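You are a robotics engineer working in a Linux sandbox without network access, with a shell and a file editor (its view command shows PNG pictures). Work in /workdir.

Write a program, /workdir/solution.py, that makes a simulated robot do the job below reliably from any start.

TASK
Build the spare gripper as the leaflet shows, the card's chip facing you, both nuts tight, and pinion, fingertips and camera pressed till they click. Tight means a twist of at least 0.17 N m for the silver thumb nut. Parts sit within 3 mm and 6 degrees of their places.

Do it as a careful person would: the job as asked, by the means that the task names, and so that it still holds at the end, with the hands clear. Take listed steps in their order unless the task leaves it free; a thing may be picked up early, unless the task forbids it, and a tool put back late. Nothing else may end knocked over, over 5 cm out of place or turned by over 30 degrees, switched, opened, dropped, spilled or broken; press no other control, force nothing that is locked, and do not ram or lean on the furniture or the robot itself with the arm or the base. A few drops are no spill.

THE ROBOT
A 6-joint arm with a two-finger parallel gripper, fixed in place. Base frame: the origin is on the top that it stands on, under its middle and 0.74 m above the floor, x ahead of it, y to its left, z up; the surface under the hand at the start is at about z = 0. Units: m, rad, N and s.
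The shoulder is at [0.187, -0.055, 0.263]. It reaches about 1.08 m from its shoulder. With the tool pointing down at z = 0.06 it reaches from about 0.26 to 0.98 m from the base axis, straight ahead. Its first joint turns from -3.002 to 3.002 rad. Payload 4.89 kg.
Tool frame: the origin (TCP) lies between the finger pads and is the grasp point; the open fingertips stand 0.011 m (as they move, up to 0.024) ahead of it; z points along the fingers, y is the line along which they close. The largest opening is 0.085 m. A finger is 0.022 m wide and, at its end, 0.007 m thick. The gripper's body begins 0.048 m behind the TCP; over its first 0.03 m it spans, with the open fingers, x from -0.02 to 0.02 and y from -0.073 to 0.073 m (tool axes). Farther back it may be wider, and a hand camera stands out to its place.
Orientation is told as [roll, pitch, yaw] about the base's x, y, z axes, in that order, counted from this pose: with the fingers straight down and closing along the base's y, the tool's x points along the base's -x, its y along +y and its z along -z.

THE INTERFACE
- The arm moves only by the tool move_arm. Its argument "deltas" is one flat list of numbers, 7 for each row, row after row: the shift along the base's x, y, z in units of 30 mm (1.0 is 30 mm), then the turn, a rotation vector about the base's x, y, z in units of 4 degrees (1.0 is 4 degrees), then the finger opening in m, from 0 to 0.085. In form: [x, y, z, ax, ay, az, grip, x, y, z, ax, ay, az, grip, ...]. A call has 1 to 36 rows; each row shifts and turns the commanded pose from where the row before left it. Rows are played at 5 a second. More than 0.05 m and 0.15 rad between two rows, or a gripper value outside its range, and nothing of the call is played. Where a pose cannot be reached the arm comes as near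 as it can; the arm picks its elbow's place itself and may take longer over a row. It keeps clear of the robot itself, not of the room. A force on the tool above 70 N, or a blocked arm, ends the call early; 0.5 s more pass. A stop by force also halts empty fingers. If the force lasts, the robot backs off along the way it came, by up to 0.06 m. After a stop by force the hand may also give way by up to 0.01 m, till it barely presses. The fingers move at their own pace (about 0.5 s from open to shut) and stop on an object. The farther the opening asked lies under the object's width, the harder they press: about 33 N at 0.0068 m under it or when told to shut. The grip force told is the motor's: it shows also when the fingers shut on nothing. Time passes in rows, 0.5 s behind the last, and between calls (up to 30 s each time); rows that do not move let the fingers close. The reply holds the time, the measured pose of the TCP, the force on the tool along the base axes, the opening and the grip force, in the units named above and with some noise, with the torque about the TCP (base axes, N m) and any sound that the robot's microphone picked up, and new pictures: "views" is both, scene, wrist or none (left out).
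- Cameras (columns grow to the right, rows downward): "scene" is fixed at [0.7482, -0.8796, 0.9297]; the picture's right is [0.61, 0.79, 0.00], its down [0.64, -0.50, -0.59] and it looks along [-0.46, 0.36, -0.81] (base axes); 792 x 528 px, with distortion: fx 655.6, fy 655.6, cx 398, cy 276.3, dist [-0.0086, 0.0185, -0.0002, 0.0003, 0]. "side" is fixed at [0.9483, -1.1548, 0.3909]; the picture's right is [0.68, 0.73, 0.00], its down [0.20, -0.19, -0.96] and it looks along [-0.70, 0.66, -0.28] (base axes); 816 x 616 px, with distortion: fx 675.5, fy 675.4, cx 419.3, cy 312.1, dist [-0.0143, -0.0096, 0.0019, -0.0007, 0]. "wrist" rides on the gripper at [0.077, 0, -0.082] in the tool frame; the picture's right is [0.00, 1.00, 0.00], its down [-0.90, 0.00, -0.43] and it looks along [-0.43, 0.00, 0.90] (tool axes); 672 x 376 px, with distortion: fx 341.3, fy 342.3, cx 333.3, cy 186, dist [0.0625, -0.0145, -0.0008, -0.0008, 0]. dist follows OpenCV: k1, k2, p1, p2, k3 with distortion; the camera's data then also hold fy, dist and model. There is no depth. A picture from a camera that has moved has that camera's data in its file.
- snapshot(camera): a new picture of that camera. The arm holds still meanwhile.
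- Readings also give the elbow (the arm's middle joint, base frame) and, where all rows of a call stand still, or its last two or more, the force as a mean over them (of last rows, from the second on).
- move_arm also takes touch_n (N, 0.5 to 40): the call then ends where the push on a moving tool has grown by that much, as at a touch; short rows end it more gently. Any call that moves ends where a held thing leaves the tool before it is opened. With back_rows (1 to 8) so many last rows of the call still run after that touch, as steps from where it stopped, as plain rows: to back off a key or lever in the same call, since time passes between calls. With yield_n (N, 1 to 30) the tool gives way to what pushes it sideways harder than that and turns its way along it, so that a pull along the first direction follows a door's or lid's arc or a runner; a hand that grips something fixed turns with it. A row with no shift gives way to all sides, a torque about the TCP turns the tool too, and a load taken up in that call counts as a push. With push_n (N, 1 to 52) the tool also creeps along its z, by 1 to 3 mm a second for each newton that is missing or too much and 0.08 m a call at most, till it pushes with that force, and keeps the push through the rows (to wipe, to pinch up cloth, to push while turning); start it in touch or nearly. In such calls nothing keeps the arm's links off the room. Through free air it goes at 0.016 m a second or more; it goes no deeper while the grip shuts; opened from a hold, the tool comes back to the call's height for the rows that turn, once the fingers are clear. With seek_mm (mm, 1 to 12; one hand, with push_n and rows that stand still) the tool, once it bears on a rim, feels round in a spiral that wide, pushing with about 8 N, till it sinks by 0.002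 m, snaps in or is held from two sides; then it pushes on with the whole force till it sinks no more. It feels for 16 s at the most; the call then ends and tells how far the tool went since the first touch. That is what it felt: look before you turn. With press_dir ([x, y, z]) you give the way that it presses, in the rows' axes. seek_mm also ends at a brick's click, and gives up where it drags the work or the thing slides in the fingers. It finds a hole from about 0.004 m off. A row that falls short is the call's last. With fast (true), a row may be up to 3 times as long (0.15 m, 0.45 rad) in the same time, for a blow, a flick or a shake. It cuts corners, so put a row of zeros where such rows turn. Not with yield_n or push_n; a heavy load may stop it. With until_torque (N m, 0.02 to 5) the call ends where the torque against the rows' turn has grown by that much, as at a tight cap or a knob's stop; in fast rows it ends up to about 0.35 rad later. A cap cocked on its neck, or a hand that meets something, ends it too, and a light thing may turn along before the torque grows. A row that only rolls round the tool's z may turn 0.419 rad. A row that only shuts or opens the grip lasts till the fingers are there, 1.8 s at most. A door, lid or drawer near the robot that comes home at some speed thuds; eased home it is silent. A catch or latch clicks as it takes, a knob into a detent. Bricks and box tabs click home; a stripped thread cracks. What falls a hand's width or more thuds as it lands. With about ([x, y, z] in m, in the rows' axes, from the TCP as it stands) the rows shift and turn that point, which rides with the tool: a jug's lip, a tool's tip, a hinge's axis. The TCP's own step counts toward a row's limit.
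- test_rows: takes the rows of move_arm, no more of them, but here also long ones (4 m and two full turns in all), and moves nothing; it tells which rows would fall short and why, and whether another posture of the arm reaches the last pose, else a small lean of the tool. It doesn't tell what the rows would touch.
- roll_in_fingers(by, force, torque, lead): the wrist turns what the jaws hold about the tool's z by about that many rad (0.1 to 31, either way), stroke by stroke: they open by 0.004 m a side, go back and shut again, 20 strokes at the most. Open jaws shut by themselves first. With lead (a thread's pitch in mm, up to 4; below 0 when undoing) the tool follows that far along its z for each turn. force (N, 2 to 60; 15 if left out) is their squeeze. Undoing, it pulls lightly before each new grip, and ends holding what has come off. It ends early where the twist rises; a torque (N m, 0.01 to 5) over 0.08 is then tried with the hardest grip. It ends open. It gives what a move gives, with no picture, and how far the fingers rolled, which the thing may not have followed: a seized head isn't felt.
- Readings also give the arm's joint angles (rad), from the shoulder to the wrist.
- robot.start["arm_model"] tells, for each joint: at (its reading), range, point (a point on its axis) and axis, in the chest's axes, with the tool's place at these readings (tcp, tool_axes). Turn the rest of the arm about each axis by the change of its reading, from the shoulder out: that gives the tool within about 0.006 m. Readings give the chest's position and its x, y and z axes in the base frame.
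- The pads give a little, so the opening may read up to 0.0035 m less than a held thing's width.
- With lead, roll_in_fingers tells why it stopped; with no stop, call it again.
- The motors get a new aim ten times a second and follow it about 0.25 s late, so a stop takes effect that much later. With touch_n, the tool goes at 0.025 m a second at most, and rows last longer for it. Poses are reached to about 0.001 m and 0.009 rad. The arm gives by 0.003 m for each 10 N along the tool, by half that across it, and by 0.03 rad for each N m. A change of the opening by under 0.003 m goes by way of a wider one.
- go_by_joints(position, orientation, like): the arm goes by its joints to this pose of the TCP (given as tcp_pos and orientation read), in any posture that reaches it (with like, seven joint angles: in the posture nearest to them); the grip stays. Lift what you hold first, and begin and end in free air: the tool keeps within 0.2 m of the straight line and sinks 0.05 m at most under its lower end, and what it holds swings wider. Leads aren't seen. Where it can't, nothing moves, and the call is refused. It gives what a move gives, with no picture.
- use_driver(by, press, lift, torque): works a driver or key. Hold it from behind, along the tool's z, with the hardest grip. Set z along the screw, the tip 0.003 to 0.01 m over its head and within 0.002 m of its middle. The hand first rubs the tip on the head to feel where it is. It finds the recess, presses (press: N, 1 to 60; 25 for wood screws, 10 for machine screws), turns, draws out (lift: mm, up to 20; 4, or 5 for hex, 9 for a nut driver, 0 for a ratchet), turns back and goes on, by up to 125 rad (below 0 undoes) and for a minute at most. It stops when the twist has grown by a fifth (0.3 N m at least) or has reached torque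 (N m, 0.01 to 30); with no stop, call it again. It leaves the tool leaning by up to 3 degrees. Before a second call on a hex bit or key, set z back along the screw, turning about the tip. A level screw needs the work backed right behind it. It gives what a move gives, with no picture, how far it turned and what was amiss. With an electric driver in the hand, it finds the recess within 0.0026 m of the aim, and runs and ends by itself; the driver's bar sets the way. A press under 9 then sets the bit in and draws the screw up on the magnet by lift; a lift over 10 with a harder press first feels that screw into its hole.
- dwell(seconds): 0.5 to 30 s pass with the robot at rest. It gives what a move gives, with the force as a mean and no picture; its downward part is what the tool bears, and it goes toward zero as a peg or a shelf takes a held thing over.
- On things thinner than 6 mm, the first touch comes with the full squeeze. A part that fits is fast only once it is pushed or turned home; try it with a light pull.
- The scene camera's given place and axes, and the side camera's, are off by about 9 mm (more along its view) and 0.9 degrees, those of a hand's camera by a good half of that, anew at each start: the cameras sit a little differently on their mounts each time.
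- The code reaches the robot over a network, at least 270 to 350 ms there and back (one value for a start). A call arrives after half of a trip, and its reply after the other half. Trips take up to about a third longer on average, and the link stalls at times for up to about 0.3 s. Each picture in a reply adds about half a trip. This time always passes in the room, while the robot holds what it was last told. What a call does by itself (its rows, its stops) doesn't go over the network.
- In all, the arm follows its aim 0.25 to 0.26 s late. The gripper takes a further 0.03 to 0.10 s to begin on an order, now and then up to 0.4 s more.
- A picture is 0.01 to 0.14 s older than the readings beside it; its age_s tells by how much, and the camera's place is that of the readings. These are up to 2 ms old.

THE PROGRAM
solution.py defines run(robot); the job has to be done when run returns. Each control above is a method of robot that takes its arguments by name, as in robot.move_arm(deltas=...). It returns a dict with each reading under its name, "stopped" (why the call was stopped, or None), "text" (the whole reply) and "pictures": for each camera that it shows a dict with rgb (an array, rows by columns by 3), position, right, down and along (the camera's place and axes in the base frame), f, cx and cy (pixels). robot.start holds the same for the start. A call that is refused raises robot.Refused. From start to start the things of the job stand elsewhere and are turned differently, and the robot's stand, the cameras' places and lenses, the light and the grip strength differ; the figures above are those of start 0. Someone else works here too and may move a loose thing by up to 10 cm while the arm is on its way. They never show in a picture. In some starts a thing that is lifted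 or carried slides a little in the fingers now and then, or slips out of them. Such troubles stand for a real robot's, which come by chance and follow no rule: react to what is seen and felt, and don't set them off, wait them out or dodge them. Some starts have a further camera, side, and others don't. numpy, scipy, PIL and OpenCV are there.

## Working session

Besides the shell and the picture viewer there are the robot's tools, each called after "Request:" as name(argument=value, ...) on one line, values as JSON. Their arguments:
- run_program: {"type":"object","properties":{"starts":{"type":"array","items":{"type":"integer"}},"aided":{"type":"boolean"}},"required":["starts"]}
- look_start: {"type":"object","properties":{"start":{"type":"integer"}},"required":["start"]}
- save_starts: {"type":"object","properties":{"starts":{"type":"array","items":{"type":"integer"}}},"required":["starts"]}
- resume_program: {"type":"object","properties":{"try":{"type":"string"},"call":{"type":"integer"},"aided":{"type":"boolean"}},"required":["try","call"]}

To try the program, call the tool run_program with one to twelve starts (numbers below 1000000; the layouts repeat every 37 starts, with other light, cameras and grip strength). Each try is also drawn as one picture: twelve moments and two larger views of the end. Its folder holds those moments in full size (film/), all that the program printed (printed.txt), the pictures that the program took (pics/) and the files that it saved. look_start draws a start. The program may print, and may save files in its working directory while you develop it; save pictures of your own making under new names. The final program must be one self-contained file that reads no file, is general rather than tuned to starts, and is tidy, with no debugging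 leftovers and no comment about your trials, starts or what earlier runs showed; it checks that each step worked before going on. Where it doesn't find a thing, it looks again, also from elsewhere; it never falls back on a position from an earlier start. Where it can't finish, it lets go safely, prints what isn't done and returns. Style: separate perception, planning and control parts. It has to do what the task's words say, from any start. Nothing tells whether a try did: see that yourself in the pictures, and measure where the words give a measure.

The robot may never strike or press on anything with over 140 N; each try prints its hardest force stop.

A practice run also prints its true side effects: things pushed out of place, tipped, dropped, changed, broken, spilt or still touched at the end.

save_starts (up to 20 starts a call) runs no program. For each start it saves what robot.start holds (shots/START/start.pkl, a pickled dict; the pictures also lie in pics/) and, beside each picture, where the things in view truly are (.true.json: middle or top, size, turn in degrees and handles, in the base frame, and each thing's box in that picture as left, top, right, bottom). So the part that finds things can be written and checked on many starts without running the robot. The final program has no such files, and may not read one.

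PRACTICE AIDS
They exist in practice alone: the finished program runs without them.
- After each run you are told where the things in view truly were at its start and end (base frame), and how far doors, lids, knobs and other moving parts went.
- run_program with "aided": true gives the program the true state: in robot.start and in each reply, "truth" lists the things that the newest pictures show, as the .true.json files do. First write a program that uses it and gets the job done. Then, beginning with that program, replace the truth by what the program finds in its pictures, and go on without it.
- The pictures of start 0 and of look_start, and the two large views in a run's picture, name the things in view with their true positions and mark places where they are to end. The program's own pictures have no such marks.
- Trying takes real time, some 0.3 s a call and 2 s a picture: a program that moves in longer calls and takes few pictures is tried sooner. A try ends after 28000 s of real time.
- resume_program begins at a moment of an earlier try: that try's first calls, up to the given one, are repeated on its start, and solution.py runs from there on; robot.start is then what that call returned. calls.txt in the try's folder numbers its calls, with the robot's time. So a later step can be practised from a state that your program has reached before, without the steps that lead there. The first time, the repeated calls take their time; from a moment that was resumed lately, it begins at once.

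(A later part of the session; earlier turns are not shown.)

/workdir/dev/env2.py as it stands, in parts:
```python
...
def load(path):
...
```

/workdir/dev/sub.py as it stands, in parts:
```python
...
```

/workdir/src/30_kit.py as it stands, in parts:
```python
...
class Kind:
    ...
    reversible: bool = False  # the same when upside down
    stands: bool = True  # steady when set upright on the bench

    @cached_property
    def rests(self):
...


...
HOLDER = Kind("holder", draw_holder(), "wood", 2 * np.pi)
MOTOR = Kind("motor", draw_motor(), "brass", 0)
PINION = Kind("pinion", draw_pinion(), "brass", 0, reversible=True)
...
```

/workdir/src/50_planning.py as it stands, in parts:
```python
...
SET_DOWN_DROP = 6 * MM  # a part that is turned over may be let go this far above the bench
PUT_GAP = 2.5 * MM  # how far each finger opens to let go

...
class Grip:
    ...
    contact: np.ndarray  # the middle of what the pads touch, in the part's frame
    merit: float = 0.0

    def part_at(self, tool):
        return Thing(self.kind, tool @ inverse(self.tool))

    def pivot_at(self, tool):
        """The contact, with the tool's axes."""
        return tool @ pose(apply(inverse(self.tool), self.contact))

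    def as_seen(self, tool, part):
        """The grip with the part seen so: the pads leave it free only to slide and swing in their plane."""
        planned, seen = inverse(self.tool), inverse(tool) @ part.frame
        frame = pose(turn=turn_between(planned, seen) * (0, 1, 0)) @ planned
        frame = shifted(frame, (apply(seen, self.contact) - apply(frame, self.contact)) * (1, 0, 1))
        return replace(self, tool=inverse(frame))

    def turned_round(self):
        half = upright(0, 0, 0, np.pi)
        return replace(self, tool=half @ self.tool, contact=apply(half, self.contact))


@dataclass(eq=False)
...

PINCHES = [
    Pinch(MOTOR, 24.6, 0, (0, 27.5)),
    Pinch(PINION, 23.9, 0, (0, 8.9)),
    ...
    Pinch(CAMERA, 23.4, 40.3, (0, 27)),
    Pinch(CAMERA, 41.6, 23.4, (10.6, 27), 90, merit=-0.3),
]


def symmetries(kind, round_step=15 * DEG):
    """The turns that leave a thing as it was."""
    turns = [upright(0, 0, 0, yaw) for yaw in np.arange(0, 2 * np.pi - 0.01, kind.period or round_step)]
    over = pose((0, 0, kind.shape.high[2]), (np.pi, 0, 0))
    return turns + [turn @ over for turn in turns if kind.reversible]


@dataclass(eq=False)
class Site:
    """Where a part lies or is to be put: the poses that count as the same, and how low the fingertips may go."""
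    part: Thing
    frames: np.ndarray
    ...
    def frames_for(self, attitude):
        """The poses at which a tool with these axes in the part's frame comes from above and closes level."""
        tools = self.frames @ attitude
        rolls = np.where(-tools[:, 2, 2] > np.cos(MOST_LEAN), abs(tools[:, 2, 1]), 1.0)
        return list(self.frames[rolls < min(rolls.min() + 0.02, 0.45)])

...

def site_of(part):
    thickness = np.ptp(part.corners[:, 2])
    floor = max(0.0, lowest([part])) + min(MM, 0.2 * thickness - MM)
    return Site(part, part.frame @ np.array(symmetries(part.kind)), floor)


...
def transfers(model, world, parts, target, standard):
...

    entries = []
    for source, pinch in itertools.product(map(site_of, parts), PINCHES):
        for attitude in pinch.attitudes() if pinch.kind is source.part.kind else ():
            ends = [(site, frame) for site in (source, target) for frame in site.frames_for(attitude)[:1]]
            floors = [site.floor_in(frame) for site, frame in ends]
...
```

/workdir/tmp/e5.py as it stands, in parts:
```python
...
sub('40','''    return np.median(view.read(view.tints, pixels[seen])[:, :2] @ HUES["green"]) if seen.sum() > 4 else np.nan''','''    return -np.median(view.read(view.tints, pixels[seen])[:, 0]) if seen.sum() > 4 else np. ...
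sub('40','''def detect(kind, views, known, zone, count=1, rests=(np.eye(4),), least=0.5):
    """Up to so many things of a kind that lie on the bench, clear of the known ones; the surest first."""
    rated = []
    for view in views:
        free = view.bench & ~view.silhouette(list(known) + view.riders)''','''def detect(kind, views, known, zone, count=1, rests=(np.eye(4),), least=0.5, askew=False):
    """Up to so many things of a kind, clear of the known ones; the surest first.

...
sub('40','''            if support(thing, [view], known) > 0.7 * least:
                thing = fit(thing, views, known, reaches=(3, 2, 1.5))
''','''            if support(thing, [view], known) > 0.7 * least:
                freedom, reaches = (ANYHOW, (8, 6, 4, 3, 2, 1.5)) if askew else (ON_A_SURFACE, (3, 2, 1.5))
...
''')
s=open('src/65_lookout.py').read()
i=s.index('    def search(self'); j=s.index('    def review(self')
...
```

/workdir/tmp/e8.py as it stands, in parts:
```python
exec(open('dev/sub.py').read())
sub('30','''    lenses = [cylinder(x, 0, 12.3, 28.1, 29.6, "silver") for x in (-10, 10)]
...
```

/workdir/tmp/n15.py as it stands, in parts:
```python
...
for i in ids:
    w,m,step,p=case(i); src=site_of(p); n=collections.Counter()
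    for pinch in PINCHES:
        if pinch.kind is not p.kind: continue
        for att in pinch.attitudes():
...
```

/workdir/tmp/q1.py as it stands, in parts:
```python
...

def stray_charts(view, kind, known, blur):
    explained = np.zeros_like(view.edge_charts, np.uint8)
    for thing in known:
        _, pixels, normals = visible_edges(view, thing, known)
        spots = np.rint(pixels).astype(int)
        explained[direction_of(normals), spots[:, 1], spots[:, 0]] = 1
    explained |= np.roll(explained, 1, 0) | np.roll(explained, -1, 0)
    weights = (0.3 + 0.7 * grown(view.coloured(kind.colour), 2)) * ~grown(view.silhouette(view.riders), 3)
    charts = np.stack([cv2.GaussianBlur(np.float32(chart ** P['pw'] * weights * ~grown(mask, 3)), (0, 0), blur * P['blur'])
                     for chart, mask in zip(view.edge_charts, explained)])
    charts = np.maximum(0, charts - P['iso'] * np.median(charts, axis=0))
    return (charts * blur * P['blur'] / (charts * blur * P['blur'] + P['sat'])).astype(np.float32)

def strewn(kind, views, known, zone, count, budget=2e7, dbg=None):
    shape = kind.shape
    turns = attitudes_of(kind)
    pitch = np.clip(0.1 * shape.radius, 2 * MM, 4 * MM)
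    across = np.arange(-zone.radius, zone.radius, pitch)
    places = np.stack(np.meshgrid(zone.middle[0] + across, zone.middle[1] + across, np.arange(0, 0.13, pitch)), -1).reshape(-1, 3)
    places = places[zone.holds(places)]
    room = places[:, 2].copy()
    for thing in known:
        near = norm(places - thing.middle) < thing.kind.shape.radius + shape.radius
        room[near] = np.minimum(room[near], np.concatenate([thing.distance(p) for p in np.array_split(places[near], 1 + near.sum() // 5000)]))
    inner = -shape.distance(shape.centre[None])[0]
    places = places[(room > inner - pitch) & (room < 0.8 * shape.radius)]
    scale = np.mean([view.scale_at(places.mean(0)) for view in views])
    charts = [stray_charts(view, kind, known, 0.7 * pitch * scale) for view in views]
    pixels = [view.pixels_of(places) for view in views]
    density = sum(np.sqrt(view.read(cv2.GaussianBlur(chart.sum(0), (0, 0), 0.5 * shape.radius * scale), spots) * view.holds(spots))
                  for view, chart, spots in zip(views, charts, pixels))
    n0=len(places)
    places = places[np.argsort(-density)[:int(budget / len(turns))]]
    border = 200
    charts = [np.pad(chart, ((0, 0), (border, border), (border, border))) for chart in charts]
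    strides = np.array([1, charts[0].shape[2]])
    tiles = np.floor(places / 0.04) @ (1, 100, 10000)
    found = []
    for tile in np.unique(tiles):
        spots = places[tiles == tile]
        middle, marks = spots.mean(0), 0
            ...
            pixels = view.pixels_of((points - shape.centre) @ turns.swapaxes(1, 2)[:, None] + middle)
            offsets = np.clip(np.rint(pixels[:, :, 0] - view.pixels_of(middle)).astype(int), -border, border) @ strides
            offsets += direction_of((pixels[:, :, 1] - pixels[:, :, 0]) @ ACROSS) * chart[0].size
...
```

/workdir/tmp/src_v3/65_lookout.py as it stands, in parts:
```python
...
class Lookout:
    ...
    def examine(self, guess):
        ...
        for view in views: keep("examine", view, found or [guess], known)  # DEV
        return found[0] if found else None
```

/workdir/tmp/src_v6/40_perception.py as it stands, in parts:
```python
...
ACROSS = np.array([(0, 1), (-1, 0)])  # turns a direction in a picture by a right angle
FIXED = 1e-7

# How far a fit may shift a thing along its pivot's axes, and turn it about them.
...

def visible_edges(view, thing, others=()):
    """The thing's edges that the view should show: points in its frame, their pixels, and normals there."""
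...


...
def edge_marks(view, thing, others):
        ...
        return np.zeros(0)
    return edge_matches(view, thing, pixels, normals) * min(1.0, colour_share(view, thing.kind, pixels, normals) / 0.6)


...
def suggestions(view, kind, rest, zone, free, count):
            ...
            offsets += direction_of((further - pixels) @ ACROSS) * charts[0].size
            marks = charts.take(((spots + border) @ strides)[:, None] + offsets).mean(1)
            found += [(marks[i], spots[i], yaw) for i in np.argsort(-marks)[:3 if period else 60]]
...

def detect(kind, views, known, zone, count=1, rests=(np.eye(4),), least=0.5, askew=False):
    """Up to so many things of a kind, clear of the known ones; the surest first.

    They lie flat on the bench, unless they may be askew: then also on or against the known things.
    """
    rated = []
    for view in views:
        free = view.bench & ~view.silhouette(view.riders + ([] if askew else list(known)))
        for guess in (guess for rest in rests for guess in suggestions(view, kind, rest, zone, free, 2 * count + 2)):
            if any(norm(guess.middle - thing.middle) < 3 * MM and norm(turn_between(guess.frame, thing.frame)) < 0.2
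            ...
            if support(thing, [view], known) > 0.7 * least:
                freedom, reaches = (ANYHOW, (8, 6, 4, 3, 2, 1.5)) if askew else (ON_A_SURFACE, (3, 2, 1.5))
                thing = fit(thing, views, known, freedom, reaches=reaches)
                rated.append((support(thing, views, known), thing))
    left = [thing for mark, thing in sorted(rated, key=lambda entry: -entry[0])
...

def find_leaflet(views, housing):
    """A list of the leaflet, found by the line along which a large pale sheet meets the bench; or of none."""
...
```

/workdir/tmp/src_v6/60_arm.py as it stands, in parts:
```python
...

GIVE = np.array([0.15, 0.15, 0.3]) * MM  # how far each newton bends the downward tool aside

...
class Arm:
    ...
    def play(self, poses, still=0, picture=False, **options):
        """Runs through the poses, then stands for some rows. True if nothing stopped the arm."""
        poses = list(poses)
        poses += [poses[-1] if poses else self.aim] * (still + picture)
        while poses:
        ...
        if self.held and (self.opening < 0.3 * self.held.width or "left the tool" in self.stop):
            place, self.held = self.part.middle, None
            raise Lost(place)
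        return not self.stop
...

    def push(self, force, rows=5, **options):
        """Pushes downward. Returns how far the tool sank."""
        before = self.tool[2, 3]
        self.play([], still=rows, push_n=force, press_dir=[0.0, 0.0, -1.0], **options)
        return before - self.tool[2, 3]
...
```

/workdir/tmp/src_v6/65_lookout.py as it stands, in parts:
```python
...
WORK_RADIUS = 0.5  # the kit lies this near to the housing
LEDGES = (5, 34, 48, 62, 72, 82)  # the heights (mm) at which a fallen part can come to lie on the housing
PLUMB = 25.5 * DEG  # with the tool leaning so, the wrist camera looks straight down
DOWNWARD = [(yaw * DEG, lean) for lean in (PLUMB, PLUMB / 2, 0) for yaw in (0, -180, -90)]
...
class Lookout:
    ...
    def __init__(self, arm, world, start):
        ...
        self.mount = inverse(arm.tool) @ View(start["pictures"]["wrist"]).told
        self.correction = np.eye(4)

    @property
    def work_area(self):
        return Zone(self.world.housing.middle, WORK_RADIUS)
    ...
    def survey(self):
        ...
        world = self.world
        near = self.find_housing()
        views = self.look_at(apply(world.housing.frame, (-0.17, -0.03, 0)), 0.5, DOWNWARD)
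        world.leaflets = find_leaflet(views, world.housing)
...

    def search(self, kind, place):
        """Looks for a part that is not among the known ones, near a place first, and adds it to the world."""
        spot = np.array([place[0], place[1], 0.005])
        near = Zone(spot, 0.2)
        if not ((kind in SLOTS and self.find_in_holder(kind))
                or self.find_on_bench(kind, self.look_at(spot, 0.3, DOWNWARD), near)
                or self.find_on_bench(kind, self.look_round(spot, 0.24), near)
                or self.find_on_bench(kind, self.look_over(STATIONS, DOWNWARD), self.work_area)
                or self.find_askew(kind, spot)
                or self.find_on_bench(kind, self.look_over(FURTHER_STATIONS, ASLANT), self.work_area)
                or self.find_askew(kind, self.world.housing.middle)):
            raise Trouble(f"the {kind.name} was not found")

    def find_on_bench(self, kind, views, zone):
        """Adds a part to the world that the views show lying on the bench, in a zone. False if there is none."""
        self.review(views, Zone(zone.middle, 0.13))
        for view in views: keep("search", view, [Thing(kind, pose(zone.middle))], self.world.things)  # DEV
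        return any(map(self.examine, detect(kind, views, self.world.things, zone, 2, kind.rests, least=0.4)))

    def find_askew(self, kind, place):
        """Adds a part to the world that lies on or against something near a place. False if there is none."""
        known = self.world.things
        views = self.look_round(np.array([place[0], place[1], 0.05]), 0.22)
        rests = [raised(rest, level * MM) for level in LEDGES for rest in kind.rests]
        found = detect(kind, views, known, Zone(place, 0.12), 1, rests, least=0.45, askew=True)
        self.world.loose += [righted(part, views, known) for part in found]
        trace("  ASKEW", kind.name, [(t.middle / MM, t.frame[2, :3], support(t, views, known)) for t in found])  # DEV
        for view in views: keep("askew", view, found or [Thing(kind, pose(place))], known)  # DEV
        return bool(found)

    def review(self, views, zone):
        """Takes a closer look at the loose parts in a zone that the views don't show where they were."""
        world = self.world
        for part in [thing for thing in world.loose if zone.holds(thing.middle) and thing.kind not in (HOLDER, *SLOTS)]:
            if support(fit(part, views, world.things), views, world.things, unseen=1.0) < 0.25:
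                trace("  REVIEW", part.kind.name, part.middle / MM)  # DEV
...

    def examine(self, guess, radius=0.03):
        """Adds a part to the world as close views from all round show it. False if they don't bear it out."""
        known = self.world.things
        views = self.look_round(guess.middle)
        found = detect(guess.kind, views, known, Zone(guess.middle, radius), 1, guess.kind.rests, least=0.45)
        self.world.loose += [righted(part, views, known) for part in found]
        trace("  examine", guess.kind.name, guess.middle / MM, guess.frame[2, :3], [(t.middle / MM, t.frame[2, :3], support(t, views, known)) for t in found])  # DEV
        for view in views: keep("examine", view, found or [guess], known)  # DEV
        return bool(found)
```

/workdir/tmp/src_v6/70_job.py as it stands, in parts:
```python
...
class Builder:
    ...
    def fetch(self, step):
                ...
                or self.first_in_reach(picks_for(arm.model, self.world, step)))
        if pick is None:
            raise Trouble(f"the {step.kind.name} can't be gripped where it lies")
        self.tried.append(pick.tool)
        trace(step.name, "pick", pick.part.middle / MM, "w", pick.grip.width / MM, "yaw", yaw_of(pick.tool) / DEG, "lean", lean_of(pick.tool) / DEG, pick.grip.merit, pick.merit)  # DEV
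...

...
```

```bash
cd /workdir; python3 - <<'E'
exec(open('dev/sub.py').read())
sub('30','''    stands: bool = True  # steady when set upright on the bench
''','''    stands: bool = True  # steady when set upright on the bench
    tinted: float = 0.6  # the share of its edges that should border on its colour
''')
sub('30','''        return found


@dataclass(eq=False)
class Thing:''','''        return found

    @cached_property
    def turns(self):
        """Rotation matrices, about 15 degrees apart, for all the ways in which it can be turned."""
        step, angles = 15 * DEG, []
        for tilt in np.arange(0, (np.pi / 2 if self.reversible else np.pi) + 0.01, step):
            yaws = np.linspace(0, 2 * np.pi, max(1, round(2 * np.pi * np.sin(tilt) / step)), endpoint=False)
            angles += [(spin - yaw, tilt, yaw) for yaw in yaws for spin in np.arange(0, abs(self.period - 0.01), step)]
        return Rotation.from_euler("zyz", angles).as_matrix()


@dataclass(eq=False)
class Thing:''')
sub('30','MOTOR = Kind("motor", draw_motor(), "brass", 0)','MOTOR = Kind("motor", draw_motor(), "brass", 0, tinted=0.35)')
sub('40','''    return edge_matches(view, thing, pixels, normals) * min(1.0, colour_share(view, thing.kind, pixels, normals) / 0.6)
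''','''    colour = min(1.0, colour_share(view, thing.kind, pixels, normals) / thing.kind.tinted)
    return colour * edge_matches(view, thing, pixels, normals)
''')
sub('40','''def detect(kind, views, known, zone, count=1, rests=(np.eye(4),), least=0.5, askew=False):
    """Up to so many things of a kind, clear of the known ones; the surest first.

    They lie flat on the bench, unless they may be askew: then also on or against the known things.
    """
    rated = []
    for view in views:
        free = view.bench & ~view.silhouette(view.riders + ([] if askew else list(known)))
''','''def detect(kind, views, known, zone, count=1, rests=(np.eye(4),), least=0.5):
    """Up to so many things of a kind that lie flat on the bench, clear of the known ones; the surest first."""
    rated = []
    for view in views:
        free = view.bench & ~view.silhouette(view.riders + known)
''')
sub('40','''                freedom, reaches = (ANYHOW, (8, 6, 4, 3, 2, 1.5)) if askew else (ON_A_SURFACE, (3, 2, 1.5))
                thing = fit(thing, views, known, freedom, reaches=reaches)
''','''                thing = fit(thing, views, known, reaches=(3, 2, 1.5))
''')
sub('40','''def find_leaflet(views, housing):''','''def stray_charts(view, kind, known, blur):
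    """The view's edge charts, blurred, without what the known things or a texture account for."""
    explained = np.zeros(view.edge_charts.shape, bool)
    for thing in known:
        _, pixels, normals = visible_edges(view, thing, known)
        columns, rows = np.rint(pixels).astype(int).T
        explained[(direction_of(normals) + np.array([[-1], [0], [1]])) % DIRECTIONS, rows, columns] = True
    weights = np.float32(0.3 + 0.7 * grown(view.coloured(kind.colour), 2)) * ~grown(view.silhouette(view.riders), 3)
    charts = np.stack([cv2.GaussianBlur(chart ** 2 * weights * ~grown(mask, 3), (0, 0), blur)
                       for chart, mask in zip(view.edge_charts, explained)])
    charts = np.maximum(0, charts - np.median(charts, axis=0))
    return charts / (charts + np.float32(0.3 / blur))


def perches(shape, known, zone, pitch):
    """The points of a grid at which the shape's centre can be when it rests on the bench or the known things."""
    across = np.arange(-zone.radius, zone.radius, pitch)
    columns = zone.middle[:2] + np.array(list(itertools.product(across, across)))
    columns, depth, found = columns[zone.holds(columns)], -shape.distance(shape.centre[None])[0], []
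    for level in np.arange(0, 0.13, pitch):
        points, room = np.c_[columns, np.full(len(columns), level)], np.full(len(columns), level)
        for thing in known:
            near = norm(points - thing.middle) < thing.kind.shape.radius + shape.radius
            room[near] = np.minimum(room[near], thing.distance(points[near]))
        found.append(points[(room > depth - pitch) & (room < 0.8 * shape.radius)])
    return np.vstack(found)


def marks_of_turns(view, charts, kind, centres):
    """How well a view's padded charts match the kind, for each of these neighbouring centres and each of its turns."""
    middle, strides = centres.mean(0), np.array([1, charts.shape[2]])
    towards = np.rint(5 * unit(view.eye - middle) @ kind.turns).astype(int)
    points = np.array([np.resize(sketch(kind.shape, tuple(toward)).swapaxes(0, 1), (48, 2, 3)) for toward in towards])
    turned = (points - kind.shape.centre) @ kind.turns.swapaxes(1, 2)[:, None]
    pixels, further = np.moveaxis(view.pixels_of(turned + middle) - view.pixels_of(middle), 2, 0)
    offsets = np.clip(np.rint(pixels).astype(int), -BORDER, BORDER) @ strides
    offsets += direction_of((further - pixels) @ ACROSS) * charts[0].size
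    spots = (np.clip(np.rint(view.pixels_of(centres)).astype(int), 0, view.size - 1) + BORDER) @ strides
    return np.sqrt(sum(charts.take(spots[:, None] + column) for column in offsets.T))


def askew_suggestions(kind, views, known, zone, count):
    """Poses, turned anyhow, at which the views together have stray edges like the kind's."""
    shape = kind.shape
    pitch = np.clip(0.1 * shape.radius, 2 * MM, 4 * MM)
    centres = perches(shape, known, zone, pitch)
    scale = np.mean([view.scale_at(centres.mean(0)) for view in views])
    charts, density = [], 0
    for view in views:
        chart, pixels = stray_charts(view, kind, known, 0.7 * pitch * scale), view.pixels_of(centres)
        around = cv2.GaussianBlur(chart.sum(0), (0, 0), 0.5 * shape.radius * scale)
        density = density + np.sqrt(view.read(around, pixels) * view.holds(pixels))
        charts.append(padded(chart))
    centres = centres[np.argsort(-density)[:MOST_POSES // len(kind.turns)]]
    tiles, found = np.floor(centres / 0.04) @ (1, 100, 10000), []
    for spots in (centres[tiles == tile] for tile in np.unique(tiles)):
        marks = sum(marks_of_turns(view, chart, kind, spots) for view, chart in zip(views, charts))
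        found += [(marks[i, j], spots[i], kind.turns[j])
                  for i, j in zip(*np.unravel_index(np.argsort(-marks, None)[:400], marks.shape))]
    probes, chosen = shape.corners * ((1, 1, 1) if kind.period else (0, 0, 1)), []
    for _, centre, turn in sorted(found, key=lambda entry: -entry[0]):
        thing = Thing(kind, pose(centre - turn @ shape.centre))
        thing.frame[:3, :3] = turn
        if thing.corners[:, 2].min() > -2 * pitch and all(
                norm(apply(thing.frame - other.frame, probes)).max() > 3 * pitch for other in chosen):
            chosen.append(thing)
        if len(chosen) == count:
            break
    return chosen


def detect_askew(kind, views, known, zone, count=1):
    """Up to so many things of a kind, turned anyhow, on or against the known ones; the surest first."""
    left, found = [], []
    for guess in askew_suggestions(kind, views, known, zone, 50) if len(views) > 1 else ():
        thing = fit(guess, views, known, ANYHOW, reaches=(8, 6, 4, 4, 3, 3, 2, 1.5))
        points = apply(thing.frame, kind.shape.sparse_points)
        gap = min([points[:, 2].min()] + [other.distance(points).min() for other in known])
        is_seen = sum(support(thing, [view], known) > 0.3 for view in views) > 1
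        if -7 * MM < gap < 4 * MM and is_seen and support(thing, views, known) > 0.45:
            left.append(thing)
    while left and len(found) < count:
        found.append(likeliest(left, views, known))
        left = [thing for thing in left if not overlap(thing, found[-1])]
    return found


def find_leaflet(views, housing):''')
sub('40','''    border = 200
    charts = np.pad(view.edge_charts * grown(view.bench, 15), ((0, 0), (border, border), (border, border)))
''','''    charts = padded(view.edge_charts * grown(view.bench, 15))
''')
sub('40','-border, border) @ strides','-BORDER, BORDER) @ strides')
sub('40','((spots + border) @ strides)','((spots + BORDER) @ strides)')
sub('40','''def visible_edges(view, thing, others=()):''','''def padded(charts):
    return np.pad(charts, ((0, 0), (BORDER, BORDER), (BORDER, BORDER)))


def visible_edges(view, thing, others=()):''')
sub('40','''FIXED = 1e-7
''','''BORDER = 200  # pixels round a chart, for the outlines that reach beyond the picture
MOST_POSES = 20_000_000  # that are weighed in one search for a thing that lies askew
FIXED = 1e-7
''')

sub('65','''LEDGES = (5, 34, 48, 62, 72, 82)  # the heights (mm) at which a fallen part can come to lie on the housing
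''','')
sub('65','''        self.correction = np.eye(4)

    @property''','''        self.correction = np.eye(4)
        self.first_views = []  # of the bare housing

    @property''')
sub('65','''        near = self.find_housing()
''','''        near = self.first_views = self.find_housing()
''')
s=open('src/65_lookout.py').read()
a=s.index('    def search(self, kind, place):'); b=s.index('    def review(self, views, zone):')
s=s[:a]+'''    def search(self, kind, place):
        """Looks for a part that is not among the known ones, near a place first, and adds it to the world."""
        if not (kind in SLOTS and self.find_in_holder(kind)) and not any(map(self.examine, self.clues(kind, place))):
            raise Trouble(f"the {kind.name} was not found")

    def clues(self, kind, place):
        """Yields what may be a stray part, looking from ever more places."""
        world, spot = self.world, np.array([place[0], place[1], 0.005])

        def on_bench(views, zone):
            self.review(views, Zone(zone.middle, 0.13))
            for view in views: keep("search", view, [Thing(kind, pose(zone.middle))], world.things)  # DEV
            return filter(self.is_new, detect(kind, views, world.things, zone, 2, kind.rests, least=0.4))

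        def askew(views, zone):
            for view in views: keep("askew", view, [Thing(kind, pose(zone.middle))], world.things)  # DEV
            trace("  ASKEW", kind.name, zone.middle / MM)  # DEV
            return filter(self.is_new, detect_askew(kind, views, world.things, zone, 3))

        above = self.look_at(spot, 0.3, DOWNWARD)
        yield from on_bench(above, Zone(spot, 0.2))
        around = self.look_round(spot + (0, 0, 0.02), 0.24)
        yield from on_bench(around, Zone(spot, 0.2))
        yield from askew(above + around, Zone(spot, 0.13))
        yield from on_bench(self.look_over(STATIONS, DOWNWARD), self.work_area)
        middle = world.housing.middle
        yield from askew(self.look_at(middle, 0.24, DOWNWARD) + self.look_round(middle, 0.22), Zone(middle, 0.14))
        yield from on_bench(self.look_over(FURTHER_STATIONS, ASLANT), self.work_area)

    def is_new(self, part):
        """False for a feature of the housing that looks like the part."""
        housing = self.world.housing
        return housing.distance(part.middle[None])[0] > 0.015 or support(part, self.first_views, [housing]) < 0.35

'''+s[b:]
a=s.index('    def examine(self, guess, radius=0.03):')
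s=s[:a]+'''    def examine(self, guess, radius=0.03):
        """Adds a part to the world as close views from all round show it. False if they don't bear it out."""
        kind, known, zone = guess.kind, self.world.things, Zone(guess.middle, radius)
        views = self.look_round(guess.middle)
        found = detect(kind, views, known, zone, 1, kind.rests, least=0.45)
        mark = support(found[0], views, known) if found else 0.0
        if mark < 0.7:
            found += [part for part in detect_askew(kind, views, known, zone)
                      if support(part, views, known) > mark + 0.12]
        found = list(filter(self.is_new, found))[-1:]
        self.world.loose += [righted(part, views, known) for part in found]
        trace("  examine", kind.name, guess.middle / MM, guess.frame[2, :3], mark, [(t.middle / MM, t.frame[2, :3], support(t, views, known)) for t in found])  # DEV
        for view in views: keep("examine", view, found or [guess], known)  # DEV
        return bool(found)

'''
open('src/65_lookout.py','w').write(s)
sub('60','''            place, self.held = self.part.middle, None
            raise Lost(place)''','''            back = start[:3, 3] - self.tool[:3, 3]
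            place, self.held = self.part.middle + min(norm(back), OVERRUN) * unit(back), None
            raise Lost(place)''')
sub('60','''        poses = list(poses)
        poses +=''','''        start, poses = self.tool, list(poses)
        poses +=''')
sub('60','''GIVE = np''','''OVERRUN = 0.04  # about how far the hand goes on after a part has left it
GIVE = np''')
E
export OMP_NUM_THREADS=1 OPENBLAS_NUM_THREADS=1; cat > tmp/q5.py <<'E'
import sys; ids=list(map(int,sys.argv[1:]))
exec(open('dev/env2.py').read())
S=pickle.load(open('tmp/askew_sets.pkl','rb'))
for i in ids:
    r,ks=S[i]; views=[kept_view(k) for k in ks]; known=views[0].others; kind=views[0].things[0].kind
    first=kept(r,'housing'); h=first[0].things[0]
    zone=Zone(views[0].things[0].frame[:3,3],0.13); t0=time.time()
    found=detect_askew(kind,views,known,zone,3)
    print(i,kind.name,round(time.time()-t0),flush=True)
    for u in found: print('    ',u.middle/MM,u.frame[2,:3].round(2),[round(support(u,[v],known,-1),2) for v in views],'old',round(support(u,first,[h]),2),round(h.distance(u.middle[None])[0]/MM),flush=True)
E
(timeout 570 python3 tmp/q5.py 0 1 3 5 7 8 9 6 > tmp/q2a.log 2>&1 &) ; timeout 560 python3 tmp/q5.py 17 16 11 12 13 15 18 10 > tmp/q2b.log 2>&1; sleep 15; cat tmp/q2a.log tmp/q2b.log
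```

```text
0 spacer 12
1 cover 40
     [ 228.1 -426.9   44.2] [-0.5 -0.8  0.4] [0.85, 0.95, 0.94] old 0.0 14
3 motor 28
     [ 264.2 -484.5   54.6] [ 0.6 -0.6  0.5] [0.65, 0.8, 0.69] old 0.0 11
5 bracket 37
     [ 345.9 -480.7   36.2] [0. 0. 1.] [0.8, 0.8, 0.83] old 0.16 8
7 rack 54
8 spacer 13
     [ 230.4 -507.8   40.7] [0.3 1.  0. ] [0.78, 0.82, 0.85] old 0.0 7
9 card 32
17 motor 19
     [ 366.8 -632.6   14.1] [-0.9  0.1 -0.4] [0.61, 0.63, 0.71] old 0.0 69
16 cover 40
     [ 363.1 -565.1    7.9] [0.1 0.1 1. ] [0.86, 0.9, 0.85] old 0.0 44
11 motor 26
     [ 302.2 -500.5   49.8] [-0.9  0.2  0.3] [0.71, 0.71, 0.57] old 0.0 12
12 roller 13
     [ 234.5 -443.7   27.1] [-1. -0. -0.] [0.34, 0.66, -1] old 0.11 8
     [ 242.2 -428.6    2.7] [ 1.  -0.3  0. ] [0.56, 0.7, -1] old 0.54 -3
     [ 233.6 -455.4    8.5] [-0.9  0.   0.3] [0.82, 0.37, -1] old 0.3 1
13 end stop 13
15 fingertip 29
     [ 228.3 -440.4   17. ] [-0.1  0.7 -0.7] [-1, 0.36, 0.63] old 0.22 6
     [ 249.2 -488.7   56.5] [-0.4  0.9  0.1] [0.38, 0.58, 0.52] old 0.12 13
18 motor 24
10 card 34
     [ 223.  -491.3   56.7] [-0.  -0.1 -1. ] [0.78, 0.77, 0.7] old 0.0 8
     [ 221.1 -486.4   61.7] [1. 0. 0.] [0.45, 0.61, 0.43] old 0.0 13
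     [ 228.4 -486.2   63. ] [0.9 0.4 0. ] [0.49, 0.31, 0.54] old 0.0 15
```

```bash
cd /workdir; python3 - <<'E'
exec(open('dev/sub.py').read())
sub('65','''            found += [part for part in detect_askew(kind, views, known, zone)
                      if support(part, views, known) > mark + 0.12]''','''            found += [part for part in detect_askew(kind, views, known, zone)
                      if support(part, views, known) > max(0.53, mark + 0.12)]''')
sub('50','''    merit: float = 0.0

    @cached_property
    def patch(self):
        """Points midway between the two sides."""
        across = np.linspace(-0.5, 0.5, 1 + 2 * round(self.breadth / 2)) * self.breadth
        grid = itertools.product(across, (0,), np.linspace(*self.heights, 24))
        return apply(upright(*self.middle, 0, self.yaw * DEG), list(grid)) * MM

    def attitudes(self):
        """The tool's axes, in the part's frame, for pads that come from all round."""
        flips = (0, 180) if self.kind.period > np.pi else (0,)
        leans = range(-70, 71, 10) if self.on_a_shoulder else range(-180, 180, 10)
        return [tool_pose((0, 0, 0), (self.yaw + flip) * DEG, lean * DEG) for flip in flips for lean in leans]
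''','''    merit: float = 0.0
    roll: float = 0  # the sides are then turned by this about their middle

    @cached_property
    def axes(self):
        return upright(0, 0, 0, self.yaw * DEG) @ pose(turn=(self.roll * DEG, 0, 0))

    @cached_property
    def patch(self):
        """Points midway between the two sides."""
        across = np.linspace(-0.5, 0.5, 1 + 2 * round(self.breadth / 2)) * self.breadth
        grid = itertools.product(across, (0,), np.linspace(-0.5, 0.5, 24) * np.ptp(self.heights))
        return (apply(self.axes, list(grid)) + (*self.middle, np.mean(self.heights))) * MM

    def attitudes(self):
        """The tool's axes, in the part's frame, for pads that come from all round."""
        flips = (0, 180) if self.kind.period > np.pi or self.roll else (0,)
        leans = range(-70, 71, 10) if self.on_a_shoulder else range(-180, 180, 10)
        leans = (0,) if self.roll and not self.kind.period else leans
        return [self.axes @ tool_pose((0, 0, 0), flip * DEG, lean * DEG) for flip in flips for lean in leans]
''')
sub('50','''PINCHES = [
''','''def endwise(kind, height, length, span, middle=(0, 0)):
    """A pinch on the foot and the top of a part that has fallen over."""
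    return Pinch(kind, height, length, ((height - span) / 2, (height + span) / 2), 0, middle, merit=-1.0, roll=90)


PINCHES = [
''')
sub('50','''    Pinch(CAMERA, 41.6, 23.4, (10.6, 27), 90, merit=-0.3),
''','''    Pinch(CAMERA, 41.6, 23.4, (10.6, 27), 90, merit=-0.3),
    Pinch(FINGER, 19.9, 19.5, (0, 17), 90, (-5, 0), merit=-1.0),
    Pinch(RACK, 19.85, 24, (0, 14.6), 90, (-57, 5), merit=-1.0),
    endwise(MOTOR, 36.3, 3, 3),
    endwise(PINION, 8.9, 16, 16),
    endwise(SPACER, 11.4, 10, 10),
    endwise(ROLLER, 8.3, 11, 11),
    endwise(STOP, 13.2, 10, 10),
    endwise(RACK, 9.6, 50, 9.65, (-15, -12.6)),
    endwise(NUT, 16.8, 10, 10),
    endwise(BRACKET, 72.6, 15.4, 7.8),
    endwise(CARD, 45.7, 30, 1.6),
    endwise(TIP, 23.15, 15.7, 21.9),
    endwise(CAMERA, 29, 31.8, 12),
''')
sub('50','''        return list(self.frames[rolls < min(rolls.min() + 0.02, 0.45)])''','''        steepest = np.argsort(tools[:, 2, 2].round(3), kind="stable")
        return [self.frames[i] for i in steepest if rolls[i] < min(rolls.min() + 0.02, 0.45)]''')
E
export OMP_NUM_THREADS=1 OPENBLAS_NUM_THREADS=1; cat > tmp/q6.py <<'E'
import sys; ids=list(map(int,sys.argv[1:])); __name__='x'
exec(open('tmp/mc.py').read())
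O=pickle.load(open('tmp/mc_0.pkl','rb'))
def case(i):
    r,name,frame,res=O[i]; step=next(s for s in STEPS if s.name==name); w,m=world(r,name); w.loose.remove(next(t for t in w.loose if t.kind is step.kind)); p=Thing(step.kind,frame); w.loose.append(p); return w,m,step,p
if len(ids)==1: ids=[i for i,o in enumerate(O) if o[3] is None][ids[0]::2]
for i in ids:
    w,m,step,p=case(i); t0=time.time(); res=None
    for si,std in enumerate((FIRM,BARE,CRAMPED)):
        for ti,t in enumerate(targets(w,step)):
            s=next(transfers(m,w,[p],t,std),None)
            if s: res=(si,ti,round(s.grip.width/MM,1),round(lean_of(s.tool)/DEG)); break
        if res: break
    near=sorted((room_between([p],[t],0.03)/MM,t.kind.name) for t in p.apart_from(w.things))[:2]
    print(i,step.name,(p.middle-w.housing.frame[:3,3])/MM,p.frame[2,:3],res,[(round(a),b) for a,b in near if a<30],round(time.time()-t0),flush=True)
E
(timeout 1500 python3 tmp/q6.py 0 > tmp/q6a.log 2>&1 &) ; (timeout 1500 python3 tmp/q6.py 1 > tmp/q6b.log 2>&1 &); sleep 420; cat tmp/q6a.log tmp/q6b.log
```

```text
1 right nut [62.3 72.4 11.7] [-1.  0.  0.] None [(3, 'housing')] 41
7 right finger [ 46.  107.8   9.8] [0. 1. 0.] (0, 4, 19.9, 0) [(7, 'housing')] 2
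42 front roller [ 13.6 -96.    7.7] [-1.  0.  0.] None [(11, 'housing'), (16, 'cover')] 21
51 cover [  -9.6 -104.4    3.9] [0. 0. 1.] None [(1, 'housing')] 58
6 card [-73.3  -5.1   1.5] [0. 1. 0.] (0, 2, 45.7, 0) [(3, 'housing')] 2
17 right rack [ -36.9 -147.5   17.2] [0. 1. 0.] (0, 2, 9.6, 50) [(6, 'housing'), (17, 'leaflet')] 2
50 right nut [64.9 -5.5  8.4] [-0.  0. -1.] None [(4, 'housing')] 141
63 left end stop [44.9 89.4  6.8] [-1.  0.  0.] None [(8, 'housing')] 70
74 card [-76.3  62.2   1.5] [ 0. -1.  0.] None [(2, 'housing'), (20, 'finger')] 5
100 right finger [ 50.7 273.1   9.7] [ 0. -1.  0.] (0, 3, 19.9, 0) [] 2
120 right spacer [ -17.9 -132.3    6.7] [-1.  0.  0.] None [(28, 'housing')] 3
123 back roller [ -10.9 -269.9    7.7] [-1.  0.  0.] None [(1, 'rack'), (16, 'roller')] 20
130 right rack [ -63.  -148.1    6.8] [-0.2 -1.  -0. ] (0, 4, 9.6, 2) [(10, 'housing')] 2
140 right finger [ -2.4 100.    8.2] [ 1.   0.  -0.3] None [(2, 'housing'), (15, 'fingertip')] 25
```

```bash
cd /workdir; export OMP_NUM_THREADS=1 OPENBLAS_NUM_THREADS=1; sleep 120; cat tmp/q6a.log tmp/q6b.log | grep None; timeout 400 python3 tmp/n15.py 120 123 74
```

```text
1 right nut [62.3 72.4 11.7] [-1.  0.  0.] None [(3, 'housing')] 41
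42 front roller [ 13.6 -96.    7.7] [-1.  0.  0.] None [(11, 'housing'), (16, 'cover')] 21
51 cover [  -9.6 -104.4    3.9] [0. 0. 1.] None [(1, 'housing')] 58
69 left spacer [  -5.4 -100.     5.7] [0. 0. 1.] None [(15, 'housing')] 309
78 card [-66.  143.7   1.5] [ 0. -1.  0.] None [(5, 'finger'), (12, 'fingertip')] 7
50 right nut [64.9 -5.5  8.4] [-0.  0. -1.] None [(4, 'housing')] 141
63 left end stop [44.9 89.4  6.8] [-1.  0.  0.] None [(8, 'housing')] 70
74 card [-76.3  62.2   1.5] [ 0. -1.  0.] None [(2, 'housing'), (20, 'finger')] 5
120 right spacer [ -17.9 -132.3    6.7] [-1.  0.  0.] None [(28, 'housing')] 3
123 back roller [ -10.9 -269.9    7.7] [-1.  0.  0.] None [(1, 'rack'), (16, 'roller')] 20
140 right finger [ -2.4 100.    8.2] [ 1.   0.  -0.3] None [(2, 'housing'), (15, 'fingertip')] 25
120 right spacer [ 251.7 -621.8    6.7] [-1.  0.  0.] 77 {(13.7, 'limit[5]'): 4, (13.7, 'arm-housing'): 16, (13.7, 'arm-leaflet'): 32, (11.4, 'arm-leaflet'): 20, (11.4, 'room'): 16}
123 back roller [ 258.7 -759.5    7.7] [-1.  0.  0.] 137 {(15.6, 'reach'): 12, (15.6, 'arm-leaflet'): 28, (15.6, 'room'): 12, (8.3, 'arm-leaflet'): 16, (8.3, 'room'): 8, (8.3, 'arm-housing'): 8, (8.3, 'reach'): 4}
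74 card [ 194.  -427.7    1.5] [ 0. -1.  0.] 25 {(35.8, 'limit[5]'): 1, (35.8, 'arm-housing'): 7, (35.8, 'room'): 3, (35.8, 'arm-leaflet'): 6, (35.8, 'arm-base plate'): 6, (35.8, 'limit[3]'): 2, (35.8, 'arm-thumb nut'): 1, (45.7, 'wall/bench'): 2, (45.7, 'arm-leaflet'): 14, (45.7, 'arm-thumb nut'): 2, (45.7, 'arm-rack'): 2, (45.7, 'arm-end stop'): 2, (45.7, 'arm-housing'): 4}
```

```bash
cd /workdir; pkill -f q6.py; python3 - <<'E'
exec(open('dev/sub.py').read())
sub('50','''        leans = (0,) if self.roll and not self.kind.period else leans
''','')
sub('50','''        steepest = np.argsort(tools[:, 2, 2].round(3), kind="stable")
        return [self.frames[i] for i in steepest if rolls[i] < min(rolls.min() + 0.02, 0.45)]''','''        downs = np.where(rolls < min(rolls.min() + 0.02, 0.45), -tools[:, 2, 2], 0.0)
        return list(self.frames[downs > max(0.1, downs.max() - 0.05)])''')
sub('50','''        """The poses at which a tool with these axes in the part's frame comes from above and closes level."""''','''        """The poses at which a tool with these axes in the part's frame closes level, and comes from highest above."""''')
sub('50','''def site_of(part):''','''def site_of(part, round_step):''')
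sub('50','''np.array(symmetries(part.kind)), floor)''','''np.array(symmetries(part.kind, round_step)), floor)''')
sub('50','''    for source, pinch in itertools.product(map(site_of, parts), PINCHES):
        for attitude in pinch.attitudes() if pinch.kind is source.part.kind else ():
''','''    for part, pinch in itertools.product(parts, [pinch for pinch in PINCHES if pinch.kind is target.part.kind]):
        source = site_of(part, np.pi if pinch.roll else 15 * DEG)
        for attitude in pinch.attitudes():
''')
E
sed -i 's/src=site_of(p); n=collections.Counter()/n=collections.Counter()/; s/        if pinch.kind is not p.kind: continue/        if pinch.kind is not p.kind: continue\n        src=site_of(p,np.pi if pinch.roll else 15*DEG)/' tmp/n15.py
export OMP_NUM_THREADS=1 OPENBLAS_NUM_THREADS=1; (timeout 500 python3 tmp/q6.py 120 123 74 78 149 142 > tmp/q6a.log 2>&1 &) ; timeout 400 python3 tmp/q6.py 42 63 1 121 138 112 > tmp/q6b.log 2>&1; cat tmp/q6a.log tmp/q6b.log
```

```text
120 right spacer [ -17.9 -132.3    6.7] [-1.  0.  0.] (0, 2, 11.4, 60) [(28, 'housing')] 16
123 back roller [ -10.9 -269.9    7.7] [-1.  0.  0.] (0, 2, 8.3, 40) [(1, 'rack'), (16, 'roller')] 16
74 card [-76.3  62.2   1.5] [ 0. -1.  0.] None [(2, 'housing'), (20, 'finger')] 3
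78 card [-66.  143.7   1.5] [ 0. -1.  0.] None [(5, 'finger'), (12, 'fingertip')] 5
149 right nut [-60.8  90.2  11.7] [-1.  0.  0.] None [(9, 'finger'), (9, 'housing')] 18
142 right fingertip [-44.4 110.1  11. ] [ 0. -1.  0.] (2, 2, 23.1, 30) [(8, 'housing')] 13
42 front roller [ 13.6 -96.    7.7] [-1.  0.  0.] None [(11, 'housing'), (16, 'cover')] 98
63 left end stop [44.9 89.4  6.8] [-1.  0.  0.] (0, 2, 13.2, 20) [(8, 'housing')] 31
1 right nut [62.3 72.4 11.7] [-1.  0.  0.] (0, 2, 16.8, 10) [(3, 'housing')] 14
121 left rack [  36.  -303.4   17.2] [0. 1. 0.] (0, 3, 19.9, 0) [(18, 'cover')] 1
138 right rack [ -93.4 -141.9    6.8] [-0.2 -1.  -0. ] (0, 4, 9.6, 2) [(22, 'housing')] 1
112 right rack [ -23.6 -147.3    6.8] [-0.2 -1.  -0. ] (0, 2, 9.6, 52) [(1, 'cover'), (18, 'housing')] 2
```

```bash
cd /workdir; python3 - <<'E'
exec(open('dev/sub.py').read())
s=open('src/50_planning.py').read().rstrip('\n')
s+='''


def drags(model, world, part):
    """Ways to draw a part into the open, with the shut fingers pressed on it: the tool's pose and its shift."""
    others, centre = part.apart_from(world.things), apply(part.frame, part.kind.shape.centre)
    outward = unit(np.r_[world.free_spot() - centre[:2], 0])
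    rated = []
    for way in (upright(0, 0, 0, yaw)[:3, 0] for yaw in np.arange(0, 360, 30) * DEG):
        rooms = [room_between([part.at(shifted(part.frame, share * DRAG * way))], others, 0.02)
                 for share in (0, 0.15, 0.3, 0.6, 1)]
        if min(rooms) > min(0.0, rooms[0]) - MM:
            rated.append((rooms[-1] + 0.01 * way @ outward, way))
    attitudes = [tool_pose((0, 0, 0), yaw * DEG, lean * DEG) for lean in (0, -20, 20, -40, 40, -58, 58)
                 for yaw in range(0, 360, 30)]
    for _, way in sorted(rated, key=lambda entry: -entry[0])[:4]:
        for attitude, share in itertools.product(attitudes, (0, 0.6)):
            aim = centre + share * ((part.corners - centre) @ way).max() * way
            tool = shifted(attitude, aim - apply(attitude, (0, 0, fingertip_lead(0.0))))
            tool = raised(tool, lift_over(hand_at(tool, 0.0), [part], 0.0))
            ends = [tool, shifted(tool, DRAG * way)]
            if all(model.solve(end, others) is not None and lift_over(hand_at(end, 0.0), others, 2 * MM) == 0
                   for end in ends):
                yield Drag(part, tool, DRAG * way)
'''
s=s.replace('''def drags(model, world, part):
    """Ways to draw a part into the open, with the shut fingers pressed on it: the tool's pose and its shift."""''','''@dataclass
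class Drag:
    """The shut fingers touch a part from above, and draw it along."""
    part: Thing
    tool: np.ndarray
    shift: np.ndarray


def drags(model, world, part):
    """Ways to draw a part into the open, the best first."""''')
s=s.replace('''PUT_GAP = 2.5''','''DRAG = 0.04  # how far a part that can't be gripped is drawn along the bench
PUT_GAP = 2.5''')
open('src/50_planning.py','w').write(s)
sub('70','''        if pick is None:
            raise Trouble(f"the {step.kind.name} can't be gripped where it lies")
''','''        if pick is None:
            return self.dislodge(next(thing for thing in self.world.loose if thing.kind is step.kind))
''')
sub('70','''    def sight(self, part, sure):''','''    def dislodge(self, part):
        """Draws a part that can't be gripped into the open."""
        arm = self.arm
        drag = self.first_in_reach(drags(arm.model, self.world, part), self.tried)
        if drag is None:
            raise Trouble(f"the {part.kind.name} can't be gripped where it lies")
        trace("  DRAG", part.kind.name, part.middle / MM, drag.shift / MM, yaw_of(drag.tool) / DEG, lean_of(drag.tool) / DEG)  # DEV
        self.tried.append(drag.tool)
        arm.travel(raised(drag.tool, 8 * MM), 0.0)
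        if arm.lower(14 * MM, 3):
            arm.push(5, [shifted(arm.aim, share * drag.shift) for share in np.linspace(0, 1, 21)])
        trace("  dragged", (arm.tool - drag.tool)[:3, 3] / MM, arm.force)  # DEV
        self.world.loose.remove(part)
        self.missing = part.middle + drag.shift
        arm.rise()

    def sight(self, part, sure):''')
sub('60','''    def push(self, force, rows=5, **options):
        """Pushes downward. Returns how far the tool sank."""
        before = self.tool[2, 3]
        self.play([], still=rows, push_n=force''','''    def push(self, force, poses=(), **options):
        """Pushes downward, standing or on its way through the poses. Returns how far the tool sank."""
        before = self.tool[2, 3]
        self.play(poses, still=5, push_n=force''')
E
cat > dev/ex_drag.py <<'E'
def experiment(b):
    arm,w=b.arm,b.world; b.lookout.survey(); checkpoint(b,'motor')
    for kind in (NUT,COVER,ROLLER,TIP,RACK,PINION):
        part=next(t for t in w.loose if t.kind is kind); b.tried=[]
        try: b.dislodge(part)
        except Trouble as e: trace('FAILED',e); continue
        v=b.lookout.look_at(b.missing,0.25,DOWNWARD)
        f=detect(kind,v,w.things,Zone(b.missing,0.06),1,kind.rests,least=0.4); w.loose+=f; b.missing=None
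        trace('  RESULT',kind.name,[((t.middle-part.middle)/MM,t.frame[2,:3]) for t in f])
E
export OMP_NUM_THREADS=1 OPENBLAS_NUM_THREADS=1; cat > tmp/q7.py <<'E'
import sys; ids=list(map(int,sys.argv[1:])); __name__='x'
exec(open('tmp/mc.py').read())
O=pickle.load(open('tmp/mc_0.pkl','rb'))
def case(i):
    r,name,frame,res=O[i]; step=next(s for s in STEPS if s.name==name); w,m=world(r,name); w.loose.remove(next(t for t in w.loose if t.kind is step.kind)); p=Thing(step.kind,frame); w.loose.append(p); return w,m,step,p
for i in ids:
    w,m,step,p=case(i); t0=time.time(); d=next(drags(m,w,p),None)
    print(i,step.name,(p.middle-w.housing.frame[:3,3])/MM,d and (d.shift/MM,round(yaw_of(d.tool)/DEG),round(lean_of(d.tool)/DEG),(apply(d.tool,(0,0,fingertip_lead(0)))-p.middle)/MM),round(time.time()-t0),flush=True)
E
timeout 500 python3 tmp/q7.py 74 78 149 42 51 69 50 140 124 146; python3 dev/build.py dev -x dev/ex_drag.py; python3 dev/undefined.py
```

```text
74 card [-76.3  62.2   1.5] None 12
78 card [-66.  143.7   1.5] (array([-34.6, -20. ,   0. ]), -90, 20, array([0. , 0. , 4.3])) 7
149 right nut [-60.8  90.2  11.7] None 13
42 front roller [ 13.6 -96.    7.7] None 16
51 cover [  -9.6 -104.4    3.9] (array([ 34.6, -20. ,   0. ]), -90, 0, array([ 27.4, -15.8,   3.9])) 1
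69 left spacer [  -5.4 -100.     5.7] None 18
50 right nut [64.9 -5.5  8.4] None 24
140 right finger [ -2.4 100.    8.2] (array([-34.6,  20. ,   0. ]), -90, 20, array([-18.5,  11.6,  11.6])) 9
124 left spacer [-56.6 -27.    5.7] None 15
146 left spacer [-15.  -94.9   5.7] None 18
undefined []
unused ['_SHOW', '__getattr__', '_b64']
```

```bash
cd /workdir; export OMP_NUM_THREADS=1 OPENBLAS_NUM_THREADS=1; cat > tmp/q8.py <<'E'
import sys; ids=list(map(int,sys.argv[1:]))
exec(open('dev/env2.py').read())
S=pickle.load(open('tmp/askew_sets.pkl','rb')); R={**pickle.load(open('tmp/q2_a.pkl','rb')),**pickle.load(open('tmp/q2_b.pkl','rb'))}
for i in ids:
    r,ks=S[i]; v=kept_view(ks[0]); kind=v.things[0].kind; p=Thing(kind,R[i][0][2])
    step=next(s for s in STEPS if s.kind is kind); w,m=world_at(r,'motor'); w.done=[]
    w.loose=[t for t in v.others if t.kind not in(HOUSING,LEAFLET,BASE_PLATE)]+[p]; t0=time.time(); res=None
    for si,std in enumerate((FIRM,BARE,CRAMPED)):
        for ti,t in enumerate(targets(w,step)):
            s=next(transfers(m,w,[p],t,std),None)
            if s: res=(si,ti,round(s.grip.width/MM,1),round(lean_of(s.tool)/DEG)); break
        if res: break
    d=next(drags(m,w,p),None)
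    print(i,step.name,(p.middle-w.housing.frame[:3,3])/MM,res,d and (d.shift/MM,round(yaw_of(d.tool)/DEG),round(lean_of(d.tool)/DEG),(apply(d.tool,(0,0,fingertip_lead(0)))-p.middle)/MM),round(time.time()-t0),flush=True)
E
(timeout 550 python3 tmp/q8.py 1 3 17 > tmp/q8a.log 2>&1 &); timeout 550 python3 tmp/q8.py 8 11 5 16; sleep 20; cat tmp/q8a.log
```

```text
8 left spacer [-40.4 -17.5  40.7] None None 110
11 motor [ 32.2 -10.   49.8] None None 76
5 bracket [75.7  9.1 36.2] (0, 0, 27.5, 0) (array([ 20. , -34.6,   0. ]), 0, 0, array([ 0. , -0. , 36.3])) 2
16 cover [ 92.7 -75.3   7.9] (0, 0, 55.7, 5) (array([ 20. , -34.6,   0. ]), 0, 0, array([0. , 0. , 4.8])) 1
1 cover [-42.   63.2  44.3] None None 0
3 motor [-6.   5.4 54.8] None (array([ 34.6, -20. ,   0. ]), 0, 0, array([ 2.7, -2.4, 15.3])) 64
17 motor [  97.  -142.5   14.7] (0, 2, 24.6, 25) (array([34.6, 20. ,  0. ]), 0, 0, array([-3.8, -0.5, 18.7])) 9
```

Request:
run_program(starts=[40])

```text
start 40: the program ran to its end; ended at 351 s after 77 calls; force stops 0; side effects: none; picture: runs/029_start40/film.png
truly, at the start (base frame, m): gear motor middle [0.465, -0.66, 0.018], turned 93.0 degrees; teal cover plate middle [0.345, -0.738, 0.004], turned 92.0 degrees; blue spacer middle [0.354, -0.865, 0.006], turned 121.0 degrees; steel roller middle [0.243, -0.869, 0.004], turned 119.0 degrees; red end stop middle [0.409, -0.305, 0.007], turned 105.0 degrees; toothed rack middle [0.252, -0.757, 0.015], turned 72.0 degrees; orange finger middle [0.251, -0.318, 0.036], turned 58.0 degrees; blue spacer middle [0.457, -0.762, 0.006], turned 79.0 degrees; steel roller middle [0.226, -0.932, 0.004], turned 92.0 degrees; red end stop middle [0.332, -0.136, 0.007], turned 53.0 degrees; toothed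 rack middle [0.04, -0.781, 0.015], turned 91.0 degrees; orange finger middle [0.269, -0.229, 0.036], turned 112.0 degrees; green circuit card middle [0.193, -0.308, 0.031], turned 94.0 degrees; camera bracket middle [0.186, -0.233, 0.044], turned 94.0 degrees; brass pinion middle [0.419, -0.607, 0.004], turned 70.0 degrees; rubber fingertip middle [0.361, -0.302, 0.012], turned 112.0 degrees
truly, at the end (base frame, m): gear motor middle [0.465, -0.66, 0.018], turned 93.0 degrees; teal cover plate middle [0.366, -0.704, 0.004], turned 92.0 degrees; blue spacer middle [0.354, -0.865, 0.006], turned 121.0 degrees; steel roller middle [0.243, -0.869, 0.004], turned 119.0 degrees; red end stop middle [0.409, -0.305, 0.007], turned 105.0 degrees; toothed rack middle [0.252, -0.757, 0.015], turned 72.0 degrees; orange finger middle [0.251, -0.318, 0.036], turned 58.0 degrees; blue spacer middle [0.457, -0.762, 0.006], turned 79.0 degrees; steel roller middle [0.23, -0.932, 0.004], turned 92.0 degrees; red end stop middle [0.332, -0.136, 0.007], turned 53.0 degrees; toothed rack middle [0.041, -0.744, 0.015], turned 91.0 degrees; orange finger middle [0.269, -0.229, 0.036], turned 112.0 degrees; green circuit card middle [0.193, -0.308, 0.031], turned 94.0 degrees; camera bracket middle [0.186, -0.233, 0.044], turned 94.0 degrees; brass pinion middle [0.419, -0.568, 0.004], turned 70.0 degrees; rubber fingertip middle [0.361, -0.302, 0.012], turned 112.0 degrees
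```

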